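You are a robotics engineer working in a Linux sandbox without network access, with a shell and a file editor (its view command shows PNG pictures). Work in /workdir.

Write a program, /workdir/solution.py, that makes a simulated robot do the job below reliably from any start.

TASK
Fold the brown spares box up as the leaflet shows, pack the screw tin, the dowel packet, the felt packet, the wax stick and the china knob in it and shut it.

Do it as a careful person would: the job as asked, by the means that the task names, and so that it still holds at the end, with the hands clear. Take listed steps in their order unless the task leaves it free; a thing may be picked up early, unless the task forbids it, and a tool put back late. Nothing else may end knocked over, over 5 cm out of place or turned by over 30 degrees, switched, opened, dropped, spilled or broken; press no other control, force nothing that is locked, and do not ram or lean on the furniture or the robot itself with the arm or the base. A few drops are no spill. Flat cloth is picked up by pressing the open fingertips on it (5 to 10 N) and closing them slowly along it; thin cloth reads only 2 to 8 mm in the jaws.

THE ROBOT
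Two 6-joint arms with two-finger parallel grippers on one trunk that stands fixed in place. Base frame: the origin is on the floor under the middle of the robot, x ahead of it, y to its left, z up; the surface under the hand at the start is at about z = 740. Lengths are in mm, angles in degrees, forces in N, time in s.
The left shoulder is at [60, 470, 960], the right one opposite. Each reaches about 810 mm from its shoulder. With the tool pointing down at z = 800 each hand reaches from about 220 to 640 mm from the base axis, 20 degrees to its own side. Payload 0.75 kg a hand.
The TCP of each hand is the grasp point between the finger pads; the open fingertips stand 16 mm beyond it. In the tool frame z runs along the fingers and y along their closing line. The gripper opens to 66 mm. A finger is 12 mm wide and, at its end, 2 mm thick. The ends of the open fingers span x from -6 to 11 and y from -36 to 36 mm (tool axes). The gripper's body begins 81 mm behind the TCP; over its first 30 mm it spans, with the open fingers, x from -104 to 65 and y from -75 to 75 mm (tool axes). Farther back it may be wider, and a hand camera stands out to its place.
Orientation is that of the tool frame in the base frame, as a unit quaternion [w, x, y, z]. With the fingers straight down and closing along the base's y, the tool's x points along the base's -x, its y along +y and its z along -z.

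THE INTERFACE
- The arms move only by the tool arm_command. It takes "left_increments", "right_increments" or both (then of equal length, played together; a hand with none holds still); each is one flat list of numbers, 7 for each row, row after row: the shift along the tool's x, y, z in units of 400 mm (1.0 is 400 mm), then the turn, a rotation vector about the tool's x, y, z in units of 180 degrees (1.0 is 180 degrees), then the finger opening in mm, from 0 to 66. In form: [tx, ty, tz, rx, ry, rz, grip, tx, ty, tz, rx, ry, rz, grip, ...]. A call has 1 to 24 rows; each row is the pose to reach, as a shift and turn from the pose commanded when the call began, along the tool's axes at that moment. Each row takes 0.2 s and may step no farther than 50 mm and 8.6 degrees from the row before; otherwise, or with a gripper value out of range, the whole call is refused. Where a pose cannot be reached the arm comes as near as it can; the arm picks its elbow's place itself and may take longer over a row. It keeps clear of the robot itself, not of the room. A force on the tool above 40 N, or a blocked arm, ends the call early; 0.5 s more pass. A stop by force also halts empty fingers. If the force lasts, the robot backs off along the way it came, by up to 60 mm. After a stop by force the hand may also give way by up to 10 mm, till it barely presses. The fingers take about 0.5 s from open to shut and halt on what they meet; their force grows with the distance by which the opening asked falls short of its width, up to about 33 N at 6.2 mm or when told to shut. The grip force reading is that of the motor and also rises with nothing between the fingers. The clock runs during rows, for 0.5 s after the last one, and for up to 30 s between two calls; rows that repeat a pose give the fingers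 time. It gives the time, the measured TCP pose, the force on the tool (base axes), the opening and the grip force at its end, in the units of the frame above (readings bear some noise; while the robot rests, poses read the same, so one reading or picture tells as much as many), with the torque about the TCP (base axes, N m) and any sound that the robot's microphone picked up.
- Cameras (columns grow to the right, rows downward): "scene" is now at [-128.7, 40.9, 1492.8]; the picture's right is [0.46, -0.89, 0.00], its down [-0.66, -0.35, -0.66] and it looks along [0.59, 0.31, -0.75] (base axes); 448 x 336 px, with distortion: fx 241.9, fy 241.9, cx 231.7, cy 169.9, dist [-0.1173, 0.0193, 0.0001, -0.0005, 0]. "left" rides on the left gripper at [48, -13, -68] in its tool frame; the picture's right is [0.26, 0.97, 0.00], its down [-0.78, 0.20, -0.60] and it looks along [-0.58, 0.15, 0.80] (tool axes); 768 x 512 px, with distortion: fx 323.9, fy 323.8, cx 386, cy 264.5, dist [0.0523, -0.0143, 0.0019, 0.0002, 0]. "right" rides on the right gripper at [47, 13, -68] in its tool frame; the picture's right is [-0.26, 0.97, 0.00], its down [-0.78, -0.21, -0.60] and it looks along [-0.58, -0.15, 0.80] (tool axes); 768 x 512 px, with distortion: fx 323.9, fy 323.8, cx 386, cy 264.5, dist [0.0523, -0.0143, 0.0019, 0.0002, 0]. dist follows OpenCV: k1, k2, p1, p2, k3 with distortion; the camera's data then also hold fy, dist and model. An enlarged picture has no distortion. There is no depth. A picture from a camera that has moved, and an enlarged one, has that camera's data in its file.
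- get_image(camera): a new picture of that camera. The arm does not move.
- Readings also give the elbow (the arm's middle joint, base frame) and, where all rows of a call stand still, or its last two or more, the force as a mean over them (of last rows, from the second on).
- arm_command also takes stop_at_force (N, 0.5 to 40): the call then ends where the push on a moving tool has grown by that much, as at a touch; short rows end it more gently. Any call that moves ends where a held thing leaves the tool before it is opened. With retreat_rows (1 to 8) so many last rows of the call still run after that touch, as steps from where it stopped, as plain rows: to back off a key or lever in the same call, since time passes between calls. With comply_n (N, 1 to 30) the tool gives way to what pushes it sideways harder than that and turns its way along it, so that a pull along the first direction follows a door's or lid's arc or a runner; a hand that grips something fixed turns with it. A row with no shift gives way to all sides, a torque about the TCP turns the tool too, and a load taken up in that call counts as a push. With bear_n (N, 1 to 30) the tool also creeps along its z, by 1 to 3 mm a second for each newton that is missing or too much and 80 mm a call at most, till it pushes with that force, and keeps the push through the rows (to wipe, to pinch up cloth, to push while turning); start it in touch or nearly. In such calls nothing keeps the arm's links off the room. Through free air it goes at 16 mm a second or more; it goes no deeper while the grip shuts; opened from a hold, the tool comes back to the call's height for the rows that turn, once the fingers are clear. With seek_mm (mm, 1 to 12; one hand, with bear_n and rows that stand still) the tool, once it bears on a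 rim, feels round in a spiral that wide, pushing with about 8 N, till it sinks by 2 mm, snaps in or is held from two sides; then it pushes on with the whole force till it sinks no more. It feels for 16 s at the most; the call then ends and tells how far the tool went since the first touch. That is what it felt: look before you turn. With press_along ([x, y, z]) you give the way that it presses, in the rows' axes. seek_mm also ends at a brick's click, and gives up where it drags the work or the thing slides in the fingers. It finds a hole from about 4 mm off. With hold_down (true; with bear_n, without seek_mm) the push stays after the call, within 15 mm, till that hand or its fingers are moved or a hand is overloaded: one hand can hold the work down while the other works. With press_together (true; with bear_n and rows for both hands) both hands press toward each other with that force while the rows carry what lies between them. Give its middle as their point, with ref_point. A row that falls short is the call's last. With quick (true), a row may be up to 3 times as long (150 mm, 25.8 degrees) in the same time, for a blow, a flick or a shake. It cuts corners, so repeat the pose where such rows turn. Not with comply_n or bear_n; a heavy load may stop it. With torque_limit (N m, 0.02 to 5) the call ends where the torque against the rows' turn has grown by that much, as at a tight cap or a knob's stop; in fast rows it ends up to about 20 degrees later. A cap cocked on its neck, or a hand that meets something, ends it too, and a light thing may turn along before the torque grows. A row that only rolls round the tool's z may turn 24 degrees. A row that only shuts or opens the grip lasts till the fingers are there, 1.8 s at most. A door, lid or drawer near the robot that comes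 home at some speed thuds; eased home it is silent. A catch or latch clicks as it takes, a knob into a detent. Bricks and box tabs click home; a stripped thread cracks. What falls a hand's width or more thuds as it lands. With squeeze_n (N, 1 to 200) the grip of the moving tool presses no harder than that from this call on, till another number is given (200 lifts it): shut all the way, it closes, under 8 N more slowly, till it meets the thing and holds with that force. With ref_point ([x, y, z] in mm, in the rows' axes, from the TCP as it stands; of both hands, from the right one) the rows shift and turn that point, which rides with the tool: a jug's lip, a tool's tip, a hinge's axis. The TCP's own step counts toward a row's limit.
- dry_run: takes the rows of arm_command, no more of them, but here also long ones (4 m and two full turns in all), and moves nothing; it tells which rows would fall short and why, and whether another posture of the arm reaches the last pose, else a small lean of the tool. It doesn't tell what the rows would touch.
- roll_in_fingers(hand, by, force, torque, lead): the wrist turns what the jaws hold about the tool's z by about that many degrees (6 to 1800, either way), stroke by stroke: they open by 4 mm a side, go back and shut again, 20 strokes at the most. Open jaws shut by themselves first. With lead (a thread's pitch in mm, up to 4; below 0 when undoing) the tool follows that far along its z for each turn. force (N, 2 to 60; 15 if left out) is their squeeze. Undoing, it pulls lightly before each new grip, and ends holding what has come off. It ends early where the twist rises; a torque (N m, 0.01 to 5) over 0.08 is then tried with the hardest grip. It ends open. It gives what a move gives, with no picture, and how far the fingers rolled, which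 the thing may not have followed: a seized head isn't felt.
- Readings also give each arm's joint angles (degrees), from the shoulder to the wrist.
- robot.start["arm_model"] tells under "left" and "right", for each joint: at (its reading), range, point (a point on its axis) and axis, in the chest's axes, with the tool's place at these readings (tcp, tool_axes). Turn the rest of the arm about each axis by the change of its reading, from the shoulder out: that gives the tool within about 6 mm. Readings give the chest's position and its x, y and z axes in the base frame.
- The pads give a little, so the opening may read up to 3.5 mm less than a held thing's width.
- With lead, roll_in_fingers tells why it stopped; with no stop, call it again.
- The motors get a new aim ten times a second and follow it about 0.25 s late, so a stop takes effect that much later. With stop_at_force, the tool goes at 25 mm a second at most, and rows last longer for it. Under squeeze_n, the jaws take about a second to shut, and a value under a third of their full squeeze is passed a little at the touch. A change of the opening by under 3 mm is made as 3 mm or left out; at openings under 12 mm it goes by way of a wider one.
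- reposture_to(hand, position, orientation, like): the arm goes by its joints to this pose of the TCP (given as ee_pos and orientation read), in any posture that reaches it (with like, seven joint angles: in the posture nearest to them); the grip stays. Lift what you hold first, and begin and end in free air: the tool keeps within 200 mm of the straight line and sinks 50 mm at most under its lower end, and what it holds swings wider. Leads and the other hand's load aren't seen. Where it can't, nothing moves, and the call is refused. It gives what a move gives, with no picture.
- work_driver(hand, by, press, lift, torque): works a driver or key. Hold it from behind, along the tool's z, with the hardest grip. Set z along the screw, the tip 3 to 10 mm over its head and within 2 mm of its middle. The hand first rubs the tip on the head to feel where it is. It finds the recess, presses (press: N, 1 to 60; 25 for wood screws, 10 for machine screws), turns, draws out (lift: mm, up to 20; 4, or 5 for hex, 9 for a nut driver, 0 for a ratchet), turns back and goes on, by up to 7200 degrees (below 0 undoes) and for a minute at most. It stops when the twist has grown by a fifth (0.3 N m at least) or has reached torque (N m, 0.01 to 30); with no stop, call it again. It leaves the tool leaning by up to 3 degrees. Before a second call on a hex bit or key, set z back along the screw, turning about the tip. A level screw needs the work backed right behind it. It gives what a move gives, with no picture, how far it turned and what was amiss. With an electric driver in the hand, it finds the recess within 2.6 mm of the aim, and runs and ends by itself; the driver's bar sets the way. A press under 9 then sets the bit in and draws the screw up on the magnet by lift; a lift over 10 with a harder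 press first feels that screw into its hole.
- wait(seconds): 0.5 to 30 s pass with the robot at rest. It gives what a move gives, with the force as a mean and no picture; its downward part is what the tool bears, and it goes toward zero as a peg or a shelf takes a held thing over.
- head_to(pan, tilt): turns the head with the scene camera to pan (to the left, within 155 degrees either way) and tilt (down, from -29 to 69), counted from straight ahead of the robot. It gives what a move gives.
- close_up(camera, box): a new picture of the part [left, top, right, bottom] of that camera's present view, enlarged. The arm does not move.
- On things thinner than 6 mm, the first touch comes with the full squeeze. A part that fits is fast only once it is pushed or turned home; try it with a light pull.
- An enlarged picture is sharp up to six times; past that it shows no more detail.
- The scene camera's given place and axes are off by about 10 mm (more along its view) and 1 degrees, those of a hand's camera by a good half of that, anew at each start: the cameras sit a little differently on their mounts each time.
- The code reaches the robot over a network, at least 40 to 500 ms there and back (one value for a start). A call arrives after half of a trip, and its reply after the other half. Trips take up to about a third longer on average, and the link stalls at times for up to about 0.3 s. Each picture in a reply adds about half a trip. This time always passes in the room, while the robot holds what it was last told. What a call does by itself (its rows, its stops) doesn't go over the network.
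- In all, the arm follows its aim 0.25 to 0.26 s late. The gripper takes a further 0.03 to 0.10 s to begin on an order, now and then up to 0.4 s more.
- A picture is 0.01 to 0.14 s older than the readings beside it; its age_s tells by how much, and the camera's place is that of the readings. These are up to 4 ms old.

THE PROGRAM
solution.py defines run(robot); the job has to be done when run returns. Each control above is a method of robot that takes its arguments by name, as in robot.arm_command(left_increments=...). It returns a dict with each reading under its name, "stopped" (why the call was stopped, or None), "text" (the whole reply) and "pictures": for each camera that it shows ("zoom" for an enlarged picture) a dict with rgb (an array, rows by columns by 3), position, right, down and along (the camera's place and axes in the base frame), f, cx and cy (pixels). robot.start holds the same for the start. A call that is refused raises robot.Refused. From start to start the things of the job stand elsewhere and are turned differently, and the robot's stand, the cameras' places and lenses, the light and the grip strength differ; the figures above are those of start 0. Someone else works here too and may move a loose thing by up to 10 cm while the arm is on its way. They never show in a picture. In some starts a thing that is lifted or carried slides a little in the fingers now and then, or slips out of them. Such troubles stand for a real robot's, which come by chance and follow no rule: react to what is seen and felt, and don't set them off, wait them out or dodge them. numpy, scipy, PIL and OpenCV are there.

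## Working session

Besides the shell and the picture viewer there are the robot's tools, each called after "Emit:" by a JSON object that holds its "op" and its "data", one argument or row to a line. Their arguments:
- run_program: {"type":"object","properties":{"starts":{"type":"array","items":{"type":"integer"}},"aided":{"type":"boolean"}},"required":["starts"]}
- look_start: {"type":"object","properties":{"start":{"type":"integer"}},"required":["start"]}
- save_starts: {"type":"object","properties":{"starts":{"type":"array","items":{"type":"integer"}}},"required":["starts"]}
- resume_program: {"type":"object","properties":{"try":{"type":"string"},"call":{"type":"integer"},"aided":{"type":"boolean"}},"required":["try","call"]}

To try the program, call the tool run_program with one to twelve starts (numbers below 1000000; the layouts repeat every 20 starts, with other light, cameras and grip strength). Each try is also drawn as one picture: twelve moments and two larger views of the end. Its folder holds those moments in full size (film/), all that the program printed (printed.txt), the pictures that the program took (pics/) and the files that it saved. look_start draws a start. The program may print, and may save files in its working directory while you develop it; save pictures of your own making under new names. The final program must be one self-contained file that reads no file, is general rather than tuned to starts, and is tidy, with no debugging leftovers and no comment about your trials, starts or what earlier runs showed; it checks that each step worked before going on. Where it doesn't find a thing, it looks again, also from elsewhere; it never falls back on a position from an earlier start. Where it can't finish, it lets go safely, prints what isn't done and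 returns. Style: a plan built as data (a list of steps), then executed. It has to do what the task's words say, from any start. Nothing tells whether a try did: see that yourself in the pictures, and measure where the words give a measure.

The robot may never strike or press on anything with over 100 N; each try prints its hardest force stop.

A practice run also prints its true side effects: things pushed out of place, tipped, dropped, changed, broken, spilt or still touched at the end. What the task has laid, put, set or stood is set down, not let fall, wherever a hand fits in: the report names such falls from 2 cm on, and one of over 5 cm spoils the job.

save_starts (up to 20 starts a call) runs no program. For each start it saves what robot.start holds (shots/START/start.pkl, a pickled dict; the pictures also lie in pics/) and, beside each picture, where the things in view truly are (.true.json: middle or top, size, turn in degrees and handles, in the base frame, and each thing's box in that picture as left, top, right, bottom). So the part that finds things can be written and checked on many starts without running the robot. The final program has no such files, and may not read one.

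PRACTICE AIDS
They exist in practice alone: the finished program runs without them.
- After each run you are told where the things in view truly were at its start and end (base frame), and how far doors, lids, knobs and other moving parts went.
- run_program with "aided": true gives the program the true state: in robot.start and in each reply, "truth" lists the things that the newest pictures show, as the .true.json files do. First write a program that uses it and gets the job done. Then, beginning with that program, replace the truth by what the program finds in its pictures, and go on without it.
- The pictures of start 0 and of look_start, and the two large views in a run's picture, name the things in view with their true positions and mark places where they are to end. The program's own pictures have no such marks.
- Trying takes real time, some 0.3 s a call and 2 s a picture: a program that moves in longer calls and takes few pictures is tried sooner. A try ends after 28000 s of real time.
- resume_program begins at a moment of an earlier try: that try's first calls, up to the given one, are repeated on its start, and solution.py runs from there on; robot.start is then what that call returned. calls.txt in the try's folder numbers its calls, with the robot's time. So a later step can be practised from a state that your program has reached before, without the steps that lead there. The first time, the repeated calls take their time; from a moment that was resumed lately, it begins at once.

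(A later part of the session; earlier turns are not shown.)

```bash
cd /workdir && cat old/f_fold_106.py
```

```text
# ---------------------------------------------------------------- folding

class Crease:
    """The upright plane across a crease that lies on the table: s runs outward from the crease, z up.

    The hand closes in that plane, turned either way round (1 or -1) and tilted out of it by some degrees.
    """

    def __init__(self, box, name, turn, tilt):
        _, point, way, outline = PANELS[name]
        self.box, self.name, self.turn, self.tilt = box, name, turn, tilt
        self.length = {'wall top': 60.2, 'front wall': 56.4 + ROLL * cs(box['wall top'])[0]}.get(
            name, ((np.array(outline) - point) @ way).max())
        self.deepest = 45 if name == 'wall top' else self.length + 3
        self.out = box.pose[:3, :3] @ (*way, 0)
        self.origin = apply(box.pose, (point[0], 222 if 'wing' in name else point[1], 5 * abs(cs(tilt)[1])))
        if name in ('wall top', 'front wall', 'lid flap'):
            self.origin += 10 * turn * np.cross(Z, self.out)

    def tool(self, lean, opening, tip, finger):
        """The pose with the inner (-1) or outer (1) fingertip at tip, the hand leaning inward."""
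        c, s = cs(lean)
        return at(frame(s * self.out - c * Z, self.out * self.turn) @ ry(self.tilt), TIP + Y * finger * self.turn * opening / 2,
                  self.origin + self.out * tip[0] + Z * tip[1])

    def read(self, arm, finger):
        p = apply(arm.now, TIP + Y * finger * self.turn * arm.width / 2) - self.origin
        return np.array([p @ self.out, p[2]])

    def edge(self, angle, side=1.5):
        """The flap's far edge, so much to the outer side of the card's middle."""
        return self.length * heading(angle) + side * heading(angle - 90)


def touch(arm, crease, lean, tip, finger):
    """Sets one fingertip down lightly and tells the height at which it is read there."""
    arm.path([crease.tool(lean, OPEN, (tip[0], tip[1] + 5), finger)], hold=0)
    arm.path([crease.tool(lean, OPEN, (tip[0], tip[1] - 1), finger)], mm=2, push=-Z * 6, hold=2)
    return crease.read(arm, finger)[1]


def lift(arm, c, by=42, press=16):
    """Starts a flat flap: one finger pins the card behind the crease, the other takes the flap up by its edge."""
    n = c.length
    arm.travel(c.tool(2, OPEN, (n + 5 - OPEN, 70), -1))
    on_card = touch(arm, c, 2, (n + 1 - OPEN, 1.4), -1)
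    arm.path([c.tool(2, OPEN, (n + 1 - OPEN, 7), -1)], hold=0)
    on_table = touch(arm, c, -6, (n + 7, -1.4), 1)
    level = -math.degrees(math.asin(np.clip((on_card - on_table) / OPEN, -.1, .15)))
    arm.path([c.tool(-6, OPEN, (n + 7, on_table + .4), 1)])
    arm.path([c.tool(-6, OPEN, (n - 5, on_table + .4), 1)], mm=2)
    edge = c.read(arm, 1)[0]
    note(arm, '.e%.0f' % (edge - n))
    pin = np.array([edge - OPEN, on_card])
    arm.path([c.tool(lean, OPEN, (edge, on_table), 1) for lean in (-6, level - .4)], deg=2, push=-Z * 8)
    arm.path([(c.tool(level - .4, OPEN - 1, pin, -1), OPEN - 6)], hold=4, squeeze_n=7, push=-Z * 14)
    inside = arm.width + 1 - n
    note(arm, '.closed in%s out%s' % (c.read(arm, -1), c.read(arm, 1) - [n, 0]))

    def leaning(lean, up=0.0, opening=None):
        ca, sa = cs(lean - level)
        span = inside * ca + math.sqrt(max(0, n * n - (inside * sa) ** 2))
        return c.tool(lean, opening or span, pin + [0, up], -1), opening or span - 6
    arm.path([leaning(level + a) for a in (1, 2, 3.5)], hold=0, push=-Z * press, squeeze_n=7)
    note(arm, '.leant in%s out%s' % (c.read(arm, -1), c.read(arm, 1) - [n, 0]))
    arm.bear([leaning(a) for a in range(3, by + 1, 3)], press)
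    arm.wait(2)
    note(arm, 'L')
    arm.path([leaning(by * (1 - .7 * f), 8 * f, OPEN) for f in np.linspace(.1, 1, 6)], hold=0, squeeze_n=FULL_GRIP)
    arm.path([c.tool(0, OPEN, pin + [0, 65], -1)])


def squeeze_plan(c, start, pin, top, most=44):
    """Rows of (flap angle, lean, opening) while the outer finger folds the flap toward the pinning one."""
    height, rows = (c.edge(start) - pin)[1], []
    for angle in np.arange(start, max(start, top) + .1):
        v = c.edge(angle) - pin
        lean = bearing(v) - math.degrees(math.asin(min(1, height / np.linalg.norm(v))))
        if rows and angle > 70 + rows[-1][1]:
            lean = rows[-1][1] + .6
        if rows and lean > most and angle < most + 48:
            break
        lean = min(lean, most)
        across, flare = heading(lean), .098 * (v @ heading(lean + 90))
        if angle < 95 + lean:
            opening = v @ across - flare
        else:
            opening = (c.edge(angle, 0) - pin) @ heading(angle - 90) / (across @ heading(angle - 90))
        if rows and angle > 100 and (c.edge(angle, -1.5) - pin) @ across < -flare - 1:
            break
        rows.append((angle, lean, opening))
    kept = rows[:1]
    for row in rows[1:]:
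        if abs(row[1] - kept[-1][1]) >= 4 or abs(row[2] - kept[-1][2]) >= 3.2:
            kept.append(row)
    return np.array(kept + rows[-1:])


def squeeze(arm, c, start, top):
    """Folds a raised flap on, as far as top where the fingers allow it."""
    edge = c.edge(start)
    inside = OPEN + .098 * edge[1] - edge[0]
    shift = 3 if inside < c.deepest else 0
    pin = np.array([-min(inside - 1, c.deepest), 1.5])
    plan = squeeze_plan(c, start, pin, top if pin[0] < -28 else min(top, 122))
    pin[0] -= shift
    over = edge[0] + 7 - OPEN
    arm.travel(c.tool(-1, OPEN, (over, max(70, edge[1] + 12)), -1))
    arm.path([c.tool(-1, OPEN, (over, max(5, edge[1] - 8)), -1)], mm=15, hold=0)
    arm.path([c.tool(-1, OPEN, pin + [0, 3.5], -1)], mm=4)
    arm.path([c.tool(0, OPEN, pin, -1)], mm=2)
    arm.path([c.tool(0, OPEN, pin, -1)], push=-Z * 16)
    for part, grip in ((plan[plan[:, 0] < 100], 9), (plan[plan[:, 0] >= 100], 20)):
        arm.bear([(c.tool(lean, w - 2, pin, -1), max(0, w - 3)) for _, lean, w in part], 20, squeeze_n=grip)
    arm.wait(2)
    _, lean, w = plan[-1]
    note(arm, 'sq%.0f' % plan[-1][0])
    arm.path([(c.tool(lean * (1 - .75 * f), w + (OPEN - w) * f, pin, -1), w + (OPEN - w) * f)
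              for f in np.linspace(0, 1, 9)], hold=0, push=-Z * 8, squeeze_n=FULL_GRIP)
    arm.path([c.tool(lean * .2, OPEN, pin + [0, 15], -1), c.tool(0, OPEN, (max(-40, pin[0]), 70), -1)])


def ear_plan(box, name, top):
    """Rows of (pose, opening, ear angle) while one finger pins the base and the other sweeps the ear round."""
    side, (_, v0), (_, sv), outline = PANELS[name]
    su, start = np.sign(outline[0][0]), box[name] + np.clip(-box[name], 0, 10)
    turn, to_side = -su * sv, inv(box.panels()[side])

    def polar(radius, angle):
        return np.array([su * (HALF_U - radius * cs(angle)[1]), v0 + sv * radius * cs(angle)[0], 1.5])
    room = min(1, (64.5 - 53 * max(0, cs(box[side])[0])) / 70)
    pinned_at = min(start + min(50, math.degrees(math.asin(room))), 105)
    pin, rows = polar(70, pinned_at), []
    for angle in np.arange(start - 40, 170, 2.0):
        across = polar(np.interp(angle - pinned_at, (10, 50), (46, 44)), angle) - pin
        opening = np.linalg.norm(across)
        if opening > OPEN and angle > pinned_at:
            break
        if opening > OPEN + 1.5:
            continue
        opening, (c, s) = min(opening, OPEN), cs(2)
        R = frame(s * unit(across) - c * Z, across * turn) @ ry(np.interp(angle, (52, 80), (14, 0)))
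        T = box.pose @ at(R, (-1.7, -turn * opening / 2, 16), pin)
        F = apply(to_side @ T, np.concatenate([finger_corners(opening, turn, d)[4:] for d in range(2, 66, 3)]))
        radius = np.hypot(F[:, 2], F[:, 1] - v0)
        pushed = np.degrees(np.arctan2(F[:, 2], sv * (F[:, 1] - v0)) + 1.4 / radius)
        rows.append((T, opening, np.where(in_polygon(outline, np.column_stack([F[:, 0], v0 + sv * radius])), pushed, -99).max()))
        if rows[-1][2] >= top:
            break
    return turn, rows


def sweep_ear(arm, box, name, top, press=22):
    """Folds an ear of a standing side inward, as far as top where the arm allows it."""
    turn, plan = ear_plan(box, name, top)
    plan = list(itertools.takewhile(lambda row: arm.room(row[0]) > 5, plan))
    if not plan:
        raise Trouble(f'the {name} is out of reach')
    kept = plan[:1]
    for row in plan[1:]:
        if abs(row[1] - kept[-1][1]) >= 3.1 or gap(row[0], kept[-1][0])[1] > 5:
            kept.append(row)
    kept.append(plan[-1])
    T, opening, _ = plan[0]
    aside = T[:3, 1] * turn * [1, 1, 0] * (10 + .9 * np.clip(-box[name], 0, 10))
    arm.travel(moved(T, Z * 70 + aside), opening)
    arm.path([moved(T, Z * 32 + aside), moved(T, Z * 8)], mm=10, hold=0, squeeze_n=FULL_GRIP)
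    arm.path([T], mm=3)
    arm.path([T], push=-Z * press)
    arm.bear([row[:2] for row in kept], press)
    arm.wait(2)
    note(arm, 'ear%.0f' % plan[-1][2])
    arm.path([row[:2] for row in kept[::-1] if row[2] > .6 * plan[-1][2] - 15] or [arm.aim], push=-Z * 8, hold=0)
    arm.rise(75)


def roll_over(arm, c, spot=42, drag=10):
    """Draws the front wall upright by the inner wall, turns that down behind the ears and pinches its tabs home."""
    wall = c.box['front wall']
    roof = wall + c.box['wall top'] + c.box['inner wall']

    def on_roof(f):
        slope = roof + (180 - roof) * f
        return WALL * heading(wall + (90 - wall) * f) + spot * heading(slope) + 1.4 * heading(slope - 90) - [drag * f, 0]

    def drawing(f):
        opening = np.interp(f, (.5, .8, 1), (OPEN, 61, 53))
        return c.tool(-22, opening, on_roof(f), -1), opening
    arm.travel(c.tool(-22, OPEN, on_roof(0) + [10, 20], -1))
    arm.path([c.tool(-22, OPEN, on_roof(0) + [2, 3], -1)], mm=5, squeeze_n=FULL_GRIP)
    arm.path([drawing(f) for f in np.linspace(0, 1, 9)], mm=5, deg=3, hold=2)
    note(arm, '.roof')
    c = copy.copy(c)
    c.origin = c.origin - 5 * c.out

    def turned_down(a):
        tip = np.array([-ROLL, WALL]) + 40 * heading(180 + a) + 1.4 * heading(90 + a)
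        span = np.array([2.2, min(36, tip[1])]) - tip
        return c.tool(bearing(span), np.linalg.norm(span), tip, -1), np.linalg.norm(span)
    for a in (10, 20, 35, 50, 65):
        arm.path([turned_down(a - 5), turned_down(a)], mm=5, deg=3, hold=0, push=-Z * (5 if a < 60 else 0))
        note(arm, '.down%d %s' % (a, c.read(arm, -1)))
    pinch_tabs(arm, c)


def pinch_tabs(arm, c):
    """Pinches the two front walls together at their feet till the tabs click into their slots."""
    clicks = arm.clicks
    arm.path([(c.tool(0, 34, (2, z), 1), 34) for z in (12, 4)], mm=5, hold=0, squeeze_n=FULL_GRIP)
    arm.path([(c.tool(0, 26, (2, 4), 1), 24), (c.tool(0, 18, (2, 4), 1), 0)], mm=5, hold=3)
    for _ in range(20):
        if arm.clicks > clicks:
            break
        arm.path([arm.aim], hold=12, squeeze_n=6 if arm.width < 10 else FULL_GRIP)
    note(arm, 'pinch%d' % _)
    arm.path([(arm.aim, 40)], hold=2, squeeze_n=FULL_GRIP)
    note(arm, 'open')
    arm.rise(90)


def pinch_again(arm, c):
    """Comes down over a double wall that stands already, and pinches it."""
    arm.travel(c.tool(0, 56, (4, 75), 1), 56)
    arm.path([c.tool(0, 56, (4, 14), 1)], mm=10, hold=0)
    pinch_tabs(arm, c)


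def press_roll(arm, c):
    """Presses on top of the double wall, so that its tabs drop all the way into their slots."""
    spot = np.array([-ROLL + 1.5, WALL + CARD])
    arm.travel(c.tool(0, 0, spot + [0, 25], 1), 0)
    arm.path([c.tool(0, 0, spot + [0, 2], 1)], mm=6, hold=0, squeeze_n=FULL_GRIP)
    arm.path([c.tool(0, 0, spot - [0, 1], 1)], mm=2, push=-Z * 14, hold=4)
    note(arm, 'press')
    arm.rise(40)


def take_wall(arm, c, height=25):
    """Pinches a standing wall, leaving it at its slant. Gives the hand's pose in the box's frame."""
    slant = np.clip(c.box[c.name], 70, 90)
    middle = (-ROLL / 2 if c.name == 'front wall' else 0) + height * cs(slant)[0]
    over = middle + 15 * cs(c.box[c.name])[0]
    arm.travel(c.tool(0, 0, (over, 75), 1), 40)
    arm.path([c.tool(0, 0, (over, 35), 1), c.tool(slant - 90, 0, (middle, height), 1)], mm=12, hold=0)
    arm.close(arm.aim, 12)
    if arm.width > 14:
        raise Trouble(f'the {c.name} is not between the fingers')
    return inv(c.box.pose) @ arm.aim


def release_wall(arm):
    arm.path([(arm.aim, 36)], hold=2, squeeze_n=FULL_GRIP)
    arm.rise(60)


def slide(arm, c, goal):
    """Slides the box over the table by one of its walls."""
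    hold = take_wall(arm, c)
    arm.path([goal.pose @ hold], mm=15, deg=3)
    release_wall(arm)


def tip_up(arm, c):
    """Creases the back wall, which lies on the table, by tipping the box over it and back.

    The box levers the fingers apart, so they take the front wall at its foot.
    """
    hold = take_wall(arm, c, 8)
    arm.path([(arm.aim, 0)], squeeze_n=FULL_GRIP)
    hinge = np.array([0, HALF_V, 0])
    way = [c.box.pose @ at(rx(-a), hinge, hinge - Z * min(3, .15 * a)) @ hold for a in range(0, 91, 5)]
    arm.path(way[1:], hold=0)
    arm.path(way[::-1])
    release_wall(arm)


def on_lid(wall, lid, radius=LID):
    """A point on the lid's outer face, in the plane across the back wall's crease."""
    return WALL * heading(wall) + radius * heading(wall + lid) + CARD / 2 * heading(wall + lid - 90)


def shut_lid(arm, c):
    """Raises the lid with one finger, and with the other bends its flap and leads it in behind the front wall.

    From the upright on, the second finger bears down on the flap: the box would slide away otherwise.
    """
    def pushing(lean, wall, lid, radius):
        return c.tool(lean, OPEN, on_lid(wall, lid, radius), 1), OPEN

    def pinching(wall, lid, flap, radius=132, down=33):
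        back, normal = on_lid(wall, lid, radius), wall + lid - 90
        corner = on_lid(wall, lid) - CARD / 2 * (heading(normal) - heading(normal + flap))
        span = back - corner - down * heading(wall + lid + flap)
        opening = min(OPEN, np.linalg.norm(span))
        return c.tool(bearing(span), opening, back, 1), opening

    wall, lid, flap = (c.box[name] for name in ('back wall', 'lid', 'lid flap'))
    end, bent = on_lid(wall, lid), lid + 12
    upright = max(wall, 92 - bent)
    arm.travel(c.tool(-15, OPEN, end + [30, 60], 1), height=TABLE + 260)
    arm.path([c.tool(-20, OPEN, end + [5, -22], 1)], squeeze_n=FULL_GRIP)
    stages = [
        [c.tool(-20, OPEN, on_lid(a, lid + 6) - [8, 18], 1) for a in np.linspace(wall, max(wall, 48 - lid), 3)],
        [pushing(lean, max(wall, upright - short), bent, 138) for lean, short in ((-22, 22), (-34, 11), (-44, 0))],
        [pinching(upright, bent, flap - 16, 139, 38), pinching(upright, bent, flap, 139, 35)],
        [pinching(upright, bent + 4, 90, 138)],
        [pinching(upright + (90 - upright) * f ** 3, bent + 4 + (57 - bent) * f, 95, 138 - 6 * f) for f in np.linspace(.2, 1, 5)],
        [pinching(90, *row) for row in ((63, 103), (64.5, 110), (66, 117), (66, 117))],
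        [pinching(90, a, 117) for a in (69, 72, 76)],
        [pushing(15, 90, 77, 132)] * 2 + [pushing(8, 90, a, 132) for a in (83, 91, 91, 91)],
    ]
    for points in stages:
        arm.path(points, mm=10, deg=4, hold=0)
        note(arm, '.stage')
    arm.path([moved(arm.aim, Z * 100)], mm=8)


def press_lid(arm, c):
    """Presses a lid home whose flap is behind the front wall already."""
    arm.travel(c.tool(8, OPEN, on_lid(90, min(c.box['lid'], 88) - 10, 132), 1))
    arm.path([c.tool(8, OPEN, on_lid(90, 91, 132), 1)], mm=8, hold=3)
    arm.rise(60)
```

```bash
cd /workdir && cat dev/g_job.py dev/z_run.py; cat dev/h_dev.py
```

```text
# ---------------------------------------------------------------- the job

SIGHT = unit([-.21, .055, 1.085])
PARKED = {'left': pose(DOWN, (330, 560, 1080)), 'right': pose(DOWN, (350, -450, 1000))}
# Each view: the camera's place, the point looked at and the turn of the hand, about the middle of what is looked at.
CALIBRATION_VIEWS = [
    ((-120, 0, 330), (-60, 0), -15), ((-200, -60, 260), (20, 0), -15), ((50, 40, 260), (-90, 0), -15),
    ((0, -150, 300), (0, -100), 75), ((0, -230, 240), (0, -20), 75), ((-150, 60, 260), (20, 130), 75),
    ((20, 0, 300), (-10, 0), 140), ((-120, 120, 260), (0, 0), 140), ((-60, -170, 260), (0, 0), -150),
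    ((-160, -50, 260), (20, -100), -105), ((0, 200, 280), (0, 140), -105), ((0, 250, 240), (0, 30), -105)]
BOX_VIEWS = [((-170, -50, 330), (-50, 0), -15), ((-10, 150, 320), (60, 60), -15), ((20, -190, 290), (0, -70), 75)]
TRAY_VIEWS = [((0, 160, 300), (0, 60), -105), ((-160, 40, 300), (-60, 15), -15), ((0, 200, 300), (0, 0), 75)]
PART_VIEWS = [((0, 50, 280), (0, 0), -105), ((-70, 0, 280), (0, 0), -15)]
OTHER_VIEWS = [((-160, 170, 330), (0, 0), 120), ((-160, 120, 330), (-60, 50), -60), ((-120, -90, 360), (0, 0), 30)]
ROLLED = dict.fromkeys(('front wall', 'wall top', 'inner wall', 'left side', 'right side',
                        'left front ear', 'right front ear'), 90)
AJAR = {'back wall': 42, 'lid': 25}
SHUT = {'back wall': 90, 'lid': 90, 'lid flap': 88, 'left lid wing': 90, 'right lid wing': 90}


def view_pose(arm, eye, target, turn):
    """The hand's pose that shows the target in the part of the picture that the fingers leave free."""
    R = rz(turn) @ DOWN
    now, wanted = R @ SIGHT, unit(target - eye)
    R = from_rotvec(unit(np.cross(now, wanted)) * math.degrees(math.acos(min(1, now @ wanted)))) @ R
    return at(R, arm.mount[:3, 3], eye)


def views_of(box, name):
    """Views from outside that show best how far a panel is folded, the best one first."""
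    _, _, way, outline = PANELS[name]
    middle = apply(inv(box.pose) @ box.panels()[name], (*np.mean(outline, 0), 0))
    for lean, far, turn in itertools.product((28, 15, 0, -20), (270, 220), (-15, 165) if way[0] else (75, -105)):
        back = np.array([*(np.array(way) * cs(lean)[1]), cs(lean)[0]])
        yield middle + far * back, (middle - middle[2] * back)[:2], turn


class Job:
    """The steps of the job. Each looks at what it has done, tries again if need be, and tells whether it worked."""

    def __init__(self, robot):
        self.robot = robot
        self.arm = Arm(robot, 'left')
        self.box = self.first = self.edge = self.tray = self.tray_home = None
        self.loose, self.parts = set(), {}

    def picture(self):
        self.arm.wait(.5)
        return View(self.robot.get_image(camera='left')['pictures']['left'], self.arm)

    def pictures_from(self, origin, spots):
        for eye, target, turn in spots:
            T = view_pose(self.arm, apply(origin, eye), apply(origin, (*target, 0)), turn + yaw_of(origin))
            if self.arm.room(T) > 3 and self.attempt(Arm.travel, T, OPEN, min(T[2, 3], TABLE + 190)):
                yield self.picture()

    def attempt(self, move, *args):
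        """Makes a move, or backs out of it where it is stopped. Tells whether it ran to its end."""
        try:
            move(self.arm, *args)
            return True
        except (Trouble, self.robot.Refused) as trouble:
            print(f'Backing off from {move.__name__}: {trouble}')
            self.arm.let_go()
            return False

    def work(self, move, name, *args):
        """Makes a move across a crease, with the hand set as suits the arm's joints best."""
        best, crease = -99, None
        for tilt, turn in itertools.product((0, 5, -5, 10, -10), (1, -1)):
            if best < 25 - 1.5 * abs(tilt):
                trial = Crease(self.box, name, turn, tilt)
                score = min(25, Ghost(self.arm).rehearse(move, trial, *args)) - 1.5 * abs(tilt)
                if score > best:
                    best, crease = score, trial
        if crease:
            stance(crease, best)
            self.attempt(move, crease, *args)
        else:
            print(f'The {name} is out of reach')

    def find_blank(self):
        Arm(self.robot, 'right').swing(PARKED['right'])
        scene = View(self.robot.start['pictures']['scene'])
        for pan in (20, 40, 30):
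            self.box, found = find_blank(scene)
            if found > .4:
                self.edge = table_edge(scene, self.box) - self.box.x
                return True
            self.arm.swing(PARKED['left'])
            self.robot.head_to(pan=pan, tilt=52)
            scene = View(self.robot.get_image(camera='scene')['pictures']['scene'])
        return False

    def fit_camera(self, view):
        """Finds how the camera sits on the hand."""
        grips = [view]
        for opening in (45, 25):
            self.arm.path([(self.arm.aim, opening)], hold=4)
            grips.append(self.picture())
        self.arm.path([(self.arm.aim, OPEN)], hold=3)
        self.arm.mount = fit_mount('left', grips)

    def calibrate(self):
        """Fits the errors of the arm's readings to views of the flat blank from all round."""
        for reach in (90, 160, 160):
            self.arm.offset, self.arm.shift, views = np.zeros(6), np.zeros(3), []
            for view in self.pictures_from(pose(np.eye(3), apply(self.box.pose, (0, 60, 0))), CALIBRATION_VIEWS):
                if not views:
                    self.fit_camera(view)
                    self.box = search_place([view], self.box, reach, np.arange(-reach / 9, reach / 9 + 1, 2), 5)
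                views.append(view)
                self.box, _ = refine(views, self.box, (30, 18, 10, 6, 3) if len(views) < 6 else (8, 4), arm=self.arm)
            self.box, found = refine(views, self.box, (4, 3, 2), arm=self.arm)
            note(self.arm, 'calibrated %.2f' % found)
            if found > .62:
                self.first, self.edge = self.box, self.edge + self.box.x
                return True
        return False

    def look(self, ranges=None, v=0, guesses=()):
        """Finds the box again. ranges holds the creases that were just worked, with the angles that they may have.

        Each guess holds angles that may have changed all at once; the pictures decide between them and the old ones.
        """
        ranges, views = ranges or {}, []
        self.loose |= set(ranges)
        for name in list(ranges)[:'back wall' not in ranges]:
            views += itertools.islice(self.pictures_from(self.box.pose, views_of(self.box, name)), 1)
        for spots in (BOX_VIEWS, OTHER_VIEWS):
            views += self.pictures_from(self.box.pose @ pose(np.eye(3), (0, v, 0)), spots)
            box, found = max((track(views, self.box.folded(guess), ranges, self.loose) for guess in ({}, *guesses)),
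                             key=lambda result: result[1])
            seen(self, views, box, found, ranges)
            if found > .5:
                self.box = box
                return
        raise Trouble('the box does not look as it should')

    def centre(self, dy, within):
        """Slides the box by a standing wall to where there is room round it, if it has strayed from there."""
        walls = ['front wall'] if self.box['inner wall'] > 80 else [w for w in ('left side', 'right side') if self.box[w] > 58]
        goal = (self.edge + 180, self.first.y + dy, 0)

        def near(limit):
            return math.dist(goal[:2], (self.box.x, self.box.y)) < limit and abs(self.box.yaw) < 3 + limit / 6
        for _ in range(3):
            if near(within) or not walls:
                break
            self.work(slide, walls[0], self.box.placed(*goal))
            self.box = self.box.placed(*goal)
            self.look()
        return near(within + 20)

    def bend(self, name, top):
        """Starts a flat panel, or folds a raised one toward top, and sees how far it has sprung back."""
        start = self.box[name]
        self.centre(-50 if 'lid' in name else 20, 12 if start < 7 and 'left' in name else 30)
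        if start < 7:
            self.work(lift, name)
        else:
            self.work(squeeze, name, self.box[name], top)
        if 'side' in name and start > 40:
            self.loose |= set(ears_of(name))
        self.look({name: (-3, min(100, 42 + 1.5 * start))}, 190 if 'lid' in name else 0)

    def raise_flap(self, name, top, least):
        """Bends a panel over and over till it stays at the least angle."""
        for _ in range(10):
            if self.box[name] >= least:
                return True
            self.bend(name, top + 5 * (self.box[name] > least - 9))
        return self.box[name] >= least - 5

    def raise_side(self, name):
        """A side will stand upright once it has been folded so far that its ears have been bent back a little."""
        top = 153 if 'left' in name else 163
        for _ in range(10):
            if self.box[name] > 76:
                if self.box[name] > 91 or np.mean([self.box[ear] for ear in ears_of(name)]) < -10:
                    return True
                top += 2
            self.bend(name, top)
        return self.box[name] > 80

    def raise_sides(self):
        """Begins with the side that has the more room for the hand."""
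        order = ('left side', 'right side')[::1 if self.box.x - self.edge > 180 else -1]
        return all(map(self.raise_side, order)) and self.centre(20, 20)

    def fold_ear(self, name, top, least):
        for _ in range(4):
            if self.box[name] >= least:
                return True
            self.centre(20, 35)
            self.attempt(sweep_ear, self.box, name, top)
            self.look({name: (-51, 99)})
        return self.box[name] >= 50

    def square_side(self, name):
        """Sets a side upright again that its ear has pushed outward."""
        for _ in range(2):
            if self.box[name] >= 85:
                return True
            self.work(squeeze, name, self.box[name], 95)
            self.look({name: (40, 100)})
        return self.box[name] >= 80

    def roll_front(self):
        """Rolls the front wall over. It is fast when it stays upright and its tabs have clicked."""
        clicks = self.arm.clicks
        for _ in range(4):
            self.work(pinch_again if self.box['front wall'] > 82 else roll_over, 'front wall')
            self.box, self.loose = self.box.folded(ROLLED), {'left back ear', 'right back ear'}
            if self.arm.clicks == clicks:
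                self.look({'front wall': (50, 92), 'inner wall': (0, 100), 'left side': (70, 92), 'right side': (70, 92)})
            else:
                self.look()
            if self.box['front wall'] > 82:
                self.box = self.box.folded(ROLLED)
                self.work(press_roll, 'front wall')
            if self.arm.clicks > clicks:
                return True
        return False

    def crease_back(self):
        """Creases the back wall till the lid stands off the table, and seats the front wall again after the strain."""
        for _ in range(4):
            self.centre(20, 14)
            self.work(tip_up, 'front wall')
            self.look({'back wall': (0, 70), 'lid': (-3, 24)})
            if self.box['back wall'] > 18:
                self.work(press_roll, 'front wall')
                return True
        return False

    def others(self, name):
        """What else stands round a part."""
        return [part for part in self.parts.values() if part.name != name] + [self.tray, walls_of(self.box)]

    def survey(self):
        """Finds the tray and the parts that are still on it or near it."""
        near, views = self.tray or Part('tray', self.first.x - 10, self.first.y - 360), []
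        wanted = [name for name in SPOTS if name not in self.parts or not lies_in(self.parts[name], self.box)]
        for spots, least in ((TRAY_VIEWS, .65), (OTHER_VIEWS, .45)):
            views += self.pictures_from(pose(np.eye(3), near.pose[:3, 3]), spots)
            self.tray, sure = find_tray(views, near, 160)
            near = self.tray if sure > .5 else near
            self.parts = {name: part for name, part in self.parts.items() if name not in wanted}
            for name in wanted:
                part, found = find_part(views, Part(name, near.x, near.y), 240, self.others(name))
                seen_part(self, views, part, found)
                if found > least:
                    self.parts[name] = part
            seen_part(self, views, self.tray, sure)
            if sure > .5 and len(self.parts) == len(SPOTS):
                return True
        return False

    def seek(self, name):
        """Finds a part round the place where it should be, and else wherever it is."""
        near, views = self.parts[name], []
        for spots, reach, least in ((PART_VIEWS, 45, .62), (OTHER_VIEWS, 210, .45)):
            views += self.pictures_from(pose(np.eye(3), near.pose[:3, 3]), spots)
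            part, sure = find_part(views, near, reach, self.others(name))
            seen_part(self, views, part, sure)
            if sure > least:
                self.parts[name] = part
                return True
        del self.parts[name]
        return self.survey()

    def shift_tray(self, shift):
        tray = self.tray
        self.attempt(slide_tray, tray, shift, list(self.parts.values()) + [walls_of(self.box)])
        self.tray = tray.placed(tray.x + shift[0], tray.y + shift[1], tray.yaw)
        return self.survey()

    def move_part(self, arm, part, grasp, opening):
        """Takes a part to the box, if it is still where it was seen. One that is far off is only brought nearer."""
        arm.travel(moved(grasp, Z * 75), opening, TABLE + 150)
        view = self.picture()
        there = search_place([view], part, 6, [0], 1)
        seen_part(self, [view], there, outline_seen([view], there))
        if outline_seen([view], there) < .5:
            return
        grasp = moved(grasp, there.pose[:3, 3] - part.pose[:3, 3])
        if -grasp[2, 2] < cs(17)[0]:
            goal = nearer_spot(part.placed(part.x, part.y, bearing(grasp[:2, 1]) - 90), self.others(part.name))
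        else:
            goal = free_spot(part, self.box, [other for other in self.parts.values() if lies_in(other, self.box)])
        try:
            pick_up(arm, part, grasp, opening)
            carry(arm, grasp, setting_down(grasp, goal), walls_of(self.box))
        finally:
            self.parts[part.name] = part.placed(*apply(arm.now, TIP)[:2], goal.yaw)

    def pack(self, name):
        """Puts a part into the box. Where it lies too far off, the tray is drawn nearer first."""
        for _ in range(6):
            part = self.parts[name]
            if lies_in(part, self.box):
                return True
            grasp = best_grasp(self.arm, part, self.others(name), 10 if self.tray_home is None else 35)
            if grasp:
                self.attempt(self.move_part, part, *grasp)
                found = self.seek(name)
            else:
                self.tray_home = self.tray_home or self.tray
                found = self.shift_tray(tray_shift(self.tray, self.box, self.edge))
            if not found:
                return False
        return lies_in(self.parts[name], self.box)

    def return_tray(self):
        home = (self.tray_home or self.tray).pose[:3, 3]
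        for _ in range(3):
            if math.dist(home, self.tray.pose[:3, 3]) < 15:
                break
            self.shift_tray(home - self.tray.pose[:3, 3])
        return math.dist(home, self.tray.pose[:3, 3]) < 45

    def shut(self):
        self.look()
        for _ in range(5):
            if self.box['back wall'] + self.box['lid'] > 160:
                self.work(press_lid, 'back wall')
            else:
                self.centre(20, 45)
                self.work(shut_lid, 'back wall')
            self.loose = set()
            self.look({'back wall': (15, 96), 'lid': (0, 96)}, guesses=(AJAR, SHUT))
            if self.box['back wall'] > 84 and self.box['back wall'] + self.box['lid'] > 171:
                return True
        return False

    def park(self):
        return any(self.attempt(Arm.travel, PARKED['left']) for _ in range(2))


PLAN = [
    ('find the blank', Job.find_blank),
    ('calibrate the arm', Job.calibrate),
    ('raise the sides', Job.raise_sides),
    ('fold the left back ear in', Job.fold_ear, 'left back ear', 148, 74),
    ('fold the right back ear in', Job.fold_ear, 'right back ear', 148, 74),
    ('fold the left front ear in', Job.fold_ear, 'left front ear', 148, 72),
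    ('fold the right front ear in', Job.fold_ear, 'right front ear', 148, 72),
    ('crease the top of the front wall', Job.raise_flap, 'wall top', 150, 80),
    ('raise the front wall', Job.raise_flap, 'front wall', 115, 55),
    ('square the left side', Job.square_side, 'left side'),
    ('square the right side', Job.square_side, 'right side'),
    ('roll the front wall over the ears', Job.roll_front),
    ('crease the flap', Job.raise_flap, 'lid flap', 122, 64),
    ('crease the left wing', Job.raise_flap, 'left lid wing', 150, 85),
    ('crease the right wing', Job.raise_flap, 'right lid wing', 150, 85),
    ('crease the back wall', Job.crease_back),
    ('find the parts', Job.survey),
    *((f'pack the {name}', Job.pack, name) for name in SPOTS),
    ('put the tray back', Job.return_tray),
    ('shut the lid', Job.shut),
    ('take the hand away', Job.park),
]


def run(robot):
    job, todo = Job(robot), list(PLAN)
    try:
        while todo:
            _, step, *args = todo[0]
            if not step(job, *args):
                break
            del todo[0]
    except (Trouble, robot.Refused) as trouble:
        print(f'Stopped: {trouble}')
    if todo:
        job.attempt(Arm.let_go)
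        job.park()
        print('Not done: ' + ', '.join(what for what, *_ in todo))
    else:
        print('The box is folded, packed and shut.')
import pickle
np.set_printoptions(precision=1, suppress=True, linewidth=200)
def truth(r): return {t['name'].replace('brown spares box ', ''): t for t in r.get('truth', [])}
ANG = dict.fromkeys(HINGES, 0.0); GAUGE = [np.eye(4)]; LOG = []; SHOWN = {}; VERBOSE = []; MAXLOOK = 0
SHORT = {n: ''.join(w[0] for w in n.split()) + ('d' if n == 'lid' else '') for n in NAMES}
def true_box(T):
    for n, t in T.items():
        if n in ANG and 'now' in t: ANG[n] = t['now']
    PP = Box(0, 0, 0, ANG).panels(); A = []; W = []
    if 'brown spares box' in T: A.append((0, 0, 0)); W.append(T['brown spares box']['centre'])
    for n, t in T.items():
        if n in ANG and 'pivot' in t:
            par, a, way, poly = PANELS[n]
            if all(p in T for p in lineage(par)[:-1]) and 'ear' not in n and 'wing' not in n:
                A.append(apply(PP[n], (a[0], 0, 0) if way[0] else (0, a[1], 0))); W.append(t['pivot'])
    if not A: return None
    A, W = np.array(A, float)[:, :2], np.array(W, float)[:, :2]; a, w = A - A.mean(0), W - W.mean(0)
    yaw = bearing([(a * w).sum(), (a[:, 0] * w[:, 1] - a[:, 1] * w[:, 0]).sum()]) if len(A) > 1 else T.get('brown spares box', {}).get('yaw', 0)
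    B = pose(rz(yaw), (*(W.mean(0) - rz(yaw)[:2, :2] @ A.mean(0)), 741.4))
    for hidden, child in (('front wall', 'wall top'), ('back wall', 'lid')):
        if hidden not in T and child in T:
            q = apply(inv(B), T[child]['pivot']); ANG[hidden] = bearing([abs(q[1]) - 81.6, q[2]])
    B = GAUGE[0] @ B
    return Box(B[0, 3], B[1, 3], yaw_of(B), ANG)
def changes(b):
    out = ' '.join('%s=%.0f' % (SHORT[n], a) for n, a in b.angles.items() if abs(a - SHOWN.get(n, 0)) > 2.5)
    SHOWN.update({n: a for n, a in b.angles.items() if abs(a - SHOWN.get(n, 0)) > 2.5}); return out
def stance(c, best):
    if c.tilt or best < 15: print('[t%d m%.0f]' % (c.tilt, best + 1.5 * abs(c.tilt)), end='')
def note(arm, tag):
    if arm.robot is None: return
    b = true_box(truth(arm.reply)) if 'truth' in arm.reply else None
    if tag.startswith('.') and not any(tag.startswith(v) for v in VERBOSE): return
    heard = 'click ' if 'click' in arm.reply['text'] else ''
    if any(tag.startswith(v) for v in VERBOSE): print(tag, 'w%.0f' % arm.width, 'F%.0f' % np.linalg.norm(arm.force), b and 'y%.0f' % b.y, heard, end='')
    else: print(tag, heard, end='')
    if b and VERBOSE and (any(tag.startswith(v) for v in VERBOSE) or tag[:4] in ('sq15', 'sq16', 'sq11', 'pinc')): print('(%s)' % changes(b), end=' ')
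def flat(o):
    if isinstance(o, Box): return ('Box', o.x, o.y, o.yaw, o.angles)
    if isinstance(o, Part): return ('Part', o.name, o.x, o.y, o.yaw)
    if isinstance(o, dict): return {k: flat(v) for k, v in o.items()}
    return o.copy() if isinstance(o, (set, list)) else o
def unflat(o):
    if isinstance(o, tuple) and o[0] in ('Box', 'Part'): return globals()[o[0]](*o[1:])
    if isinstance(o, dict): return {k: unflat(v) for k, v in o.items()}
    return o
def dump(job):
    return dict(arm=dict(vars(job.arm), reply=None, robot=None), job=flat({k: v for k, v in vars(job).items() if k not in ('robot', 'arm')}), gauge=GAUGE[0], ang=dict(ANG), calls=CALLS[0])
CALLS = [0]
class Counted:
    def __init__(s, robot): s.r = robot; s.start = robot.start; s.Refused = robot.Refused
    def __getattr__(s, n):
        def call(**kw): CALLS[0] += 1; return getattr(s.r, n)(**kw)
        return call
_picture = Job.picture
def picture(self):
    v = _picture(self); arm = self.arm; v.call = CALLS[0]; v.truth = {}
    if 'truth' in self.robot.start: arm.wait(.5); v.truth = truth(arm.reply)
    LOG.append(dict(kind='view', call=v.call, hand=arm.name, q=v.q, width=v.width, lens=v.lens, truth=v.truth, offset=arm.offset, shift=arm.shift, mount=arm.mount)); return v
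Job.picture = picture
EST = dict.fromkeys(HINGES, 0.0)
LOOKS = [0]
def seen(job, views, box, found, ranges):
    LOOKS[0] += 1
    if MAXLOOK and LOOKS[0] > MAXLOOK: raise Trouble('stop')
    T = {}
    for w in views: T.update(w.truth)
    b = true_box(T) if T else None
    LOG.append(dict(kind='look', calls=[w.call for w in views], prior=vars(job.box), true=vars(b or box), est=vars(box), ranges=ranges, loose=set(job.loose), seen=list(T), state=dump(job)))
    out = ' '.join('%s=%.0f' % (SHORT[n], a) for n, a in box.angles.items() if abs(a - EST[n]) > 3.5 or n in ranges); EST.update({n: a for n, a in box.angles.items() if abs(a - EST[n]) > 3.5 or n in ranges})
    if math.dist((box.x, box.y), (job.box.x, job.box.y)) > 8 or abs(box.yaw - job.box.yaw) > 3: out += ' B%+.0f%+.0f%+.0f' % (box.x - job.box.x, box.y - job.box.y, box.yaw - job.box.yaw)
    if found < .7: out += ' q%.2f' % found
    if b:
        bad = ' '.join('%s:%.0f/%.0f' % (SHORT[n], box[n], b[n]) for n in HINGES if n in T and abs(box[n] - b[n]) > (4 if n in ranges else 9) and not ('front ear' in n and n not in ranges))
        if math.dist((box.x, box.y), (b.x, b.y)) > 3: bad += ' xy%.0f,%.0f' % (box.x - b.x, box.y - b.y)
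        if bad: out += ' ERR ' + bad
    print('>' + out, end='| ')
def seen_part(job, views, part, sure):
    T = {}
    for w in views: T.update(w.truth)
    t = T.get(part.name if part.name != 'tray' else 'flat grey tray'); e = t and math.dist(apply(GAUGE[0], t['centre'])[:2], (part.x, part.y))
    LOG.append(dict(kind='part', calls=[w.call for w in views], est=flat(part), sure=sure, true=t))
    print('%s%.1f%s' % (part.name[:2], sure, ' ERR%.0f' % e if t and e > 5 else ''), end=' ')
def run(robot):
    job = Job(Counted(robot)); start = 0
    if RESUME:
        s = [e for e in pickle.load(open('/workdir/runs/%s/log.pkl' % RESUME[0], 'rb')) if e['kind'] == 'step' and e['i'] == RESUME[1]][0]; start = s['i']; CALLS[0] = s['calls']
        if 'arms' in s:
            s['arm'] = s['arms'][0]; mk = lambda d: ('Box', d['x'], d['y'], d['yaw'], d['angles']); s['job'] = dict(box=mk(s['box']), first=mk(s['first']), edge=s['edge'], loose={'left back ear', 'right back ear', 'back wall', 'lid', 'lid flap', 'left lid wing', 'right lid wing'})
        vars(job.arm).update(s['arm'], robot=job.robot, reply=robot.start); vars(job).update(unflat(s['job']))
        GAUGE[0] = s['gauge']; ANG.update(s['ang'])
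        if len(RESUME) > 2:
            k = [e for e in pickle.load(open('/workdir/runs/%s/log.pkl' % RESUME[0], 'rb')) if e['kind'] == 'look'][RESUME[2]]; d = k['est']
            if 'state' in k: vars(job).update(unflat(k['state']['job']))
            job.box = Box(d['x'], d['y'], d['yaw'], d['angles']); job.loose = k['loose']; ANG.update(k['true']['angles']); CALLS[0] = k['calls'][-1] + 1
            job.arm.take(robot.start); job.arm.aim_q = job.arm.q; job.arm.grip = OPEN; job.arm.swing(job.arm.aim)
        SHOWN.update(ANG); EST.update(job.box.angles)
    try:
        for i, (what, step, *args) in list(enumerate(PLAN))[start:STOP]:
            LOG.append(dict(kind='step', i=i, **dump(job))); print('\n%d@%d' % (i, CALLS[0]), end=' ')
            try: ok = step(job, *args)
            except (Trouble, robot.Refused) as e: ok = False; print('RAISED', e)
            if what == 'calibrate the arm' and 'truth' in robot.start:
                T = {}
                for e in LOG: T.update(e.get('truth', {}))
                b = true_box(T); GAUGE[0] = job.box.pose @ inv(b.pose)
            if not ok: print('FAILED', what); break
        else: LOG.append(dict(kind='step', i=i + 1, **dump(job))); print('\n%d@%d' % (i + 1, CALLS[0]))
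    finally: pickle.dump(LOG, open('log.pkl', 'wb'))
```

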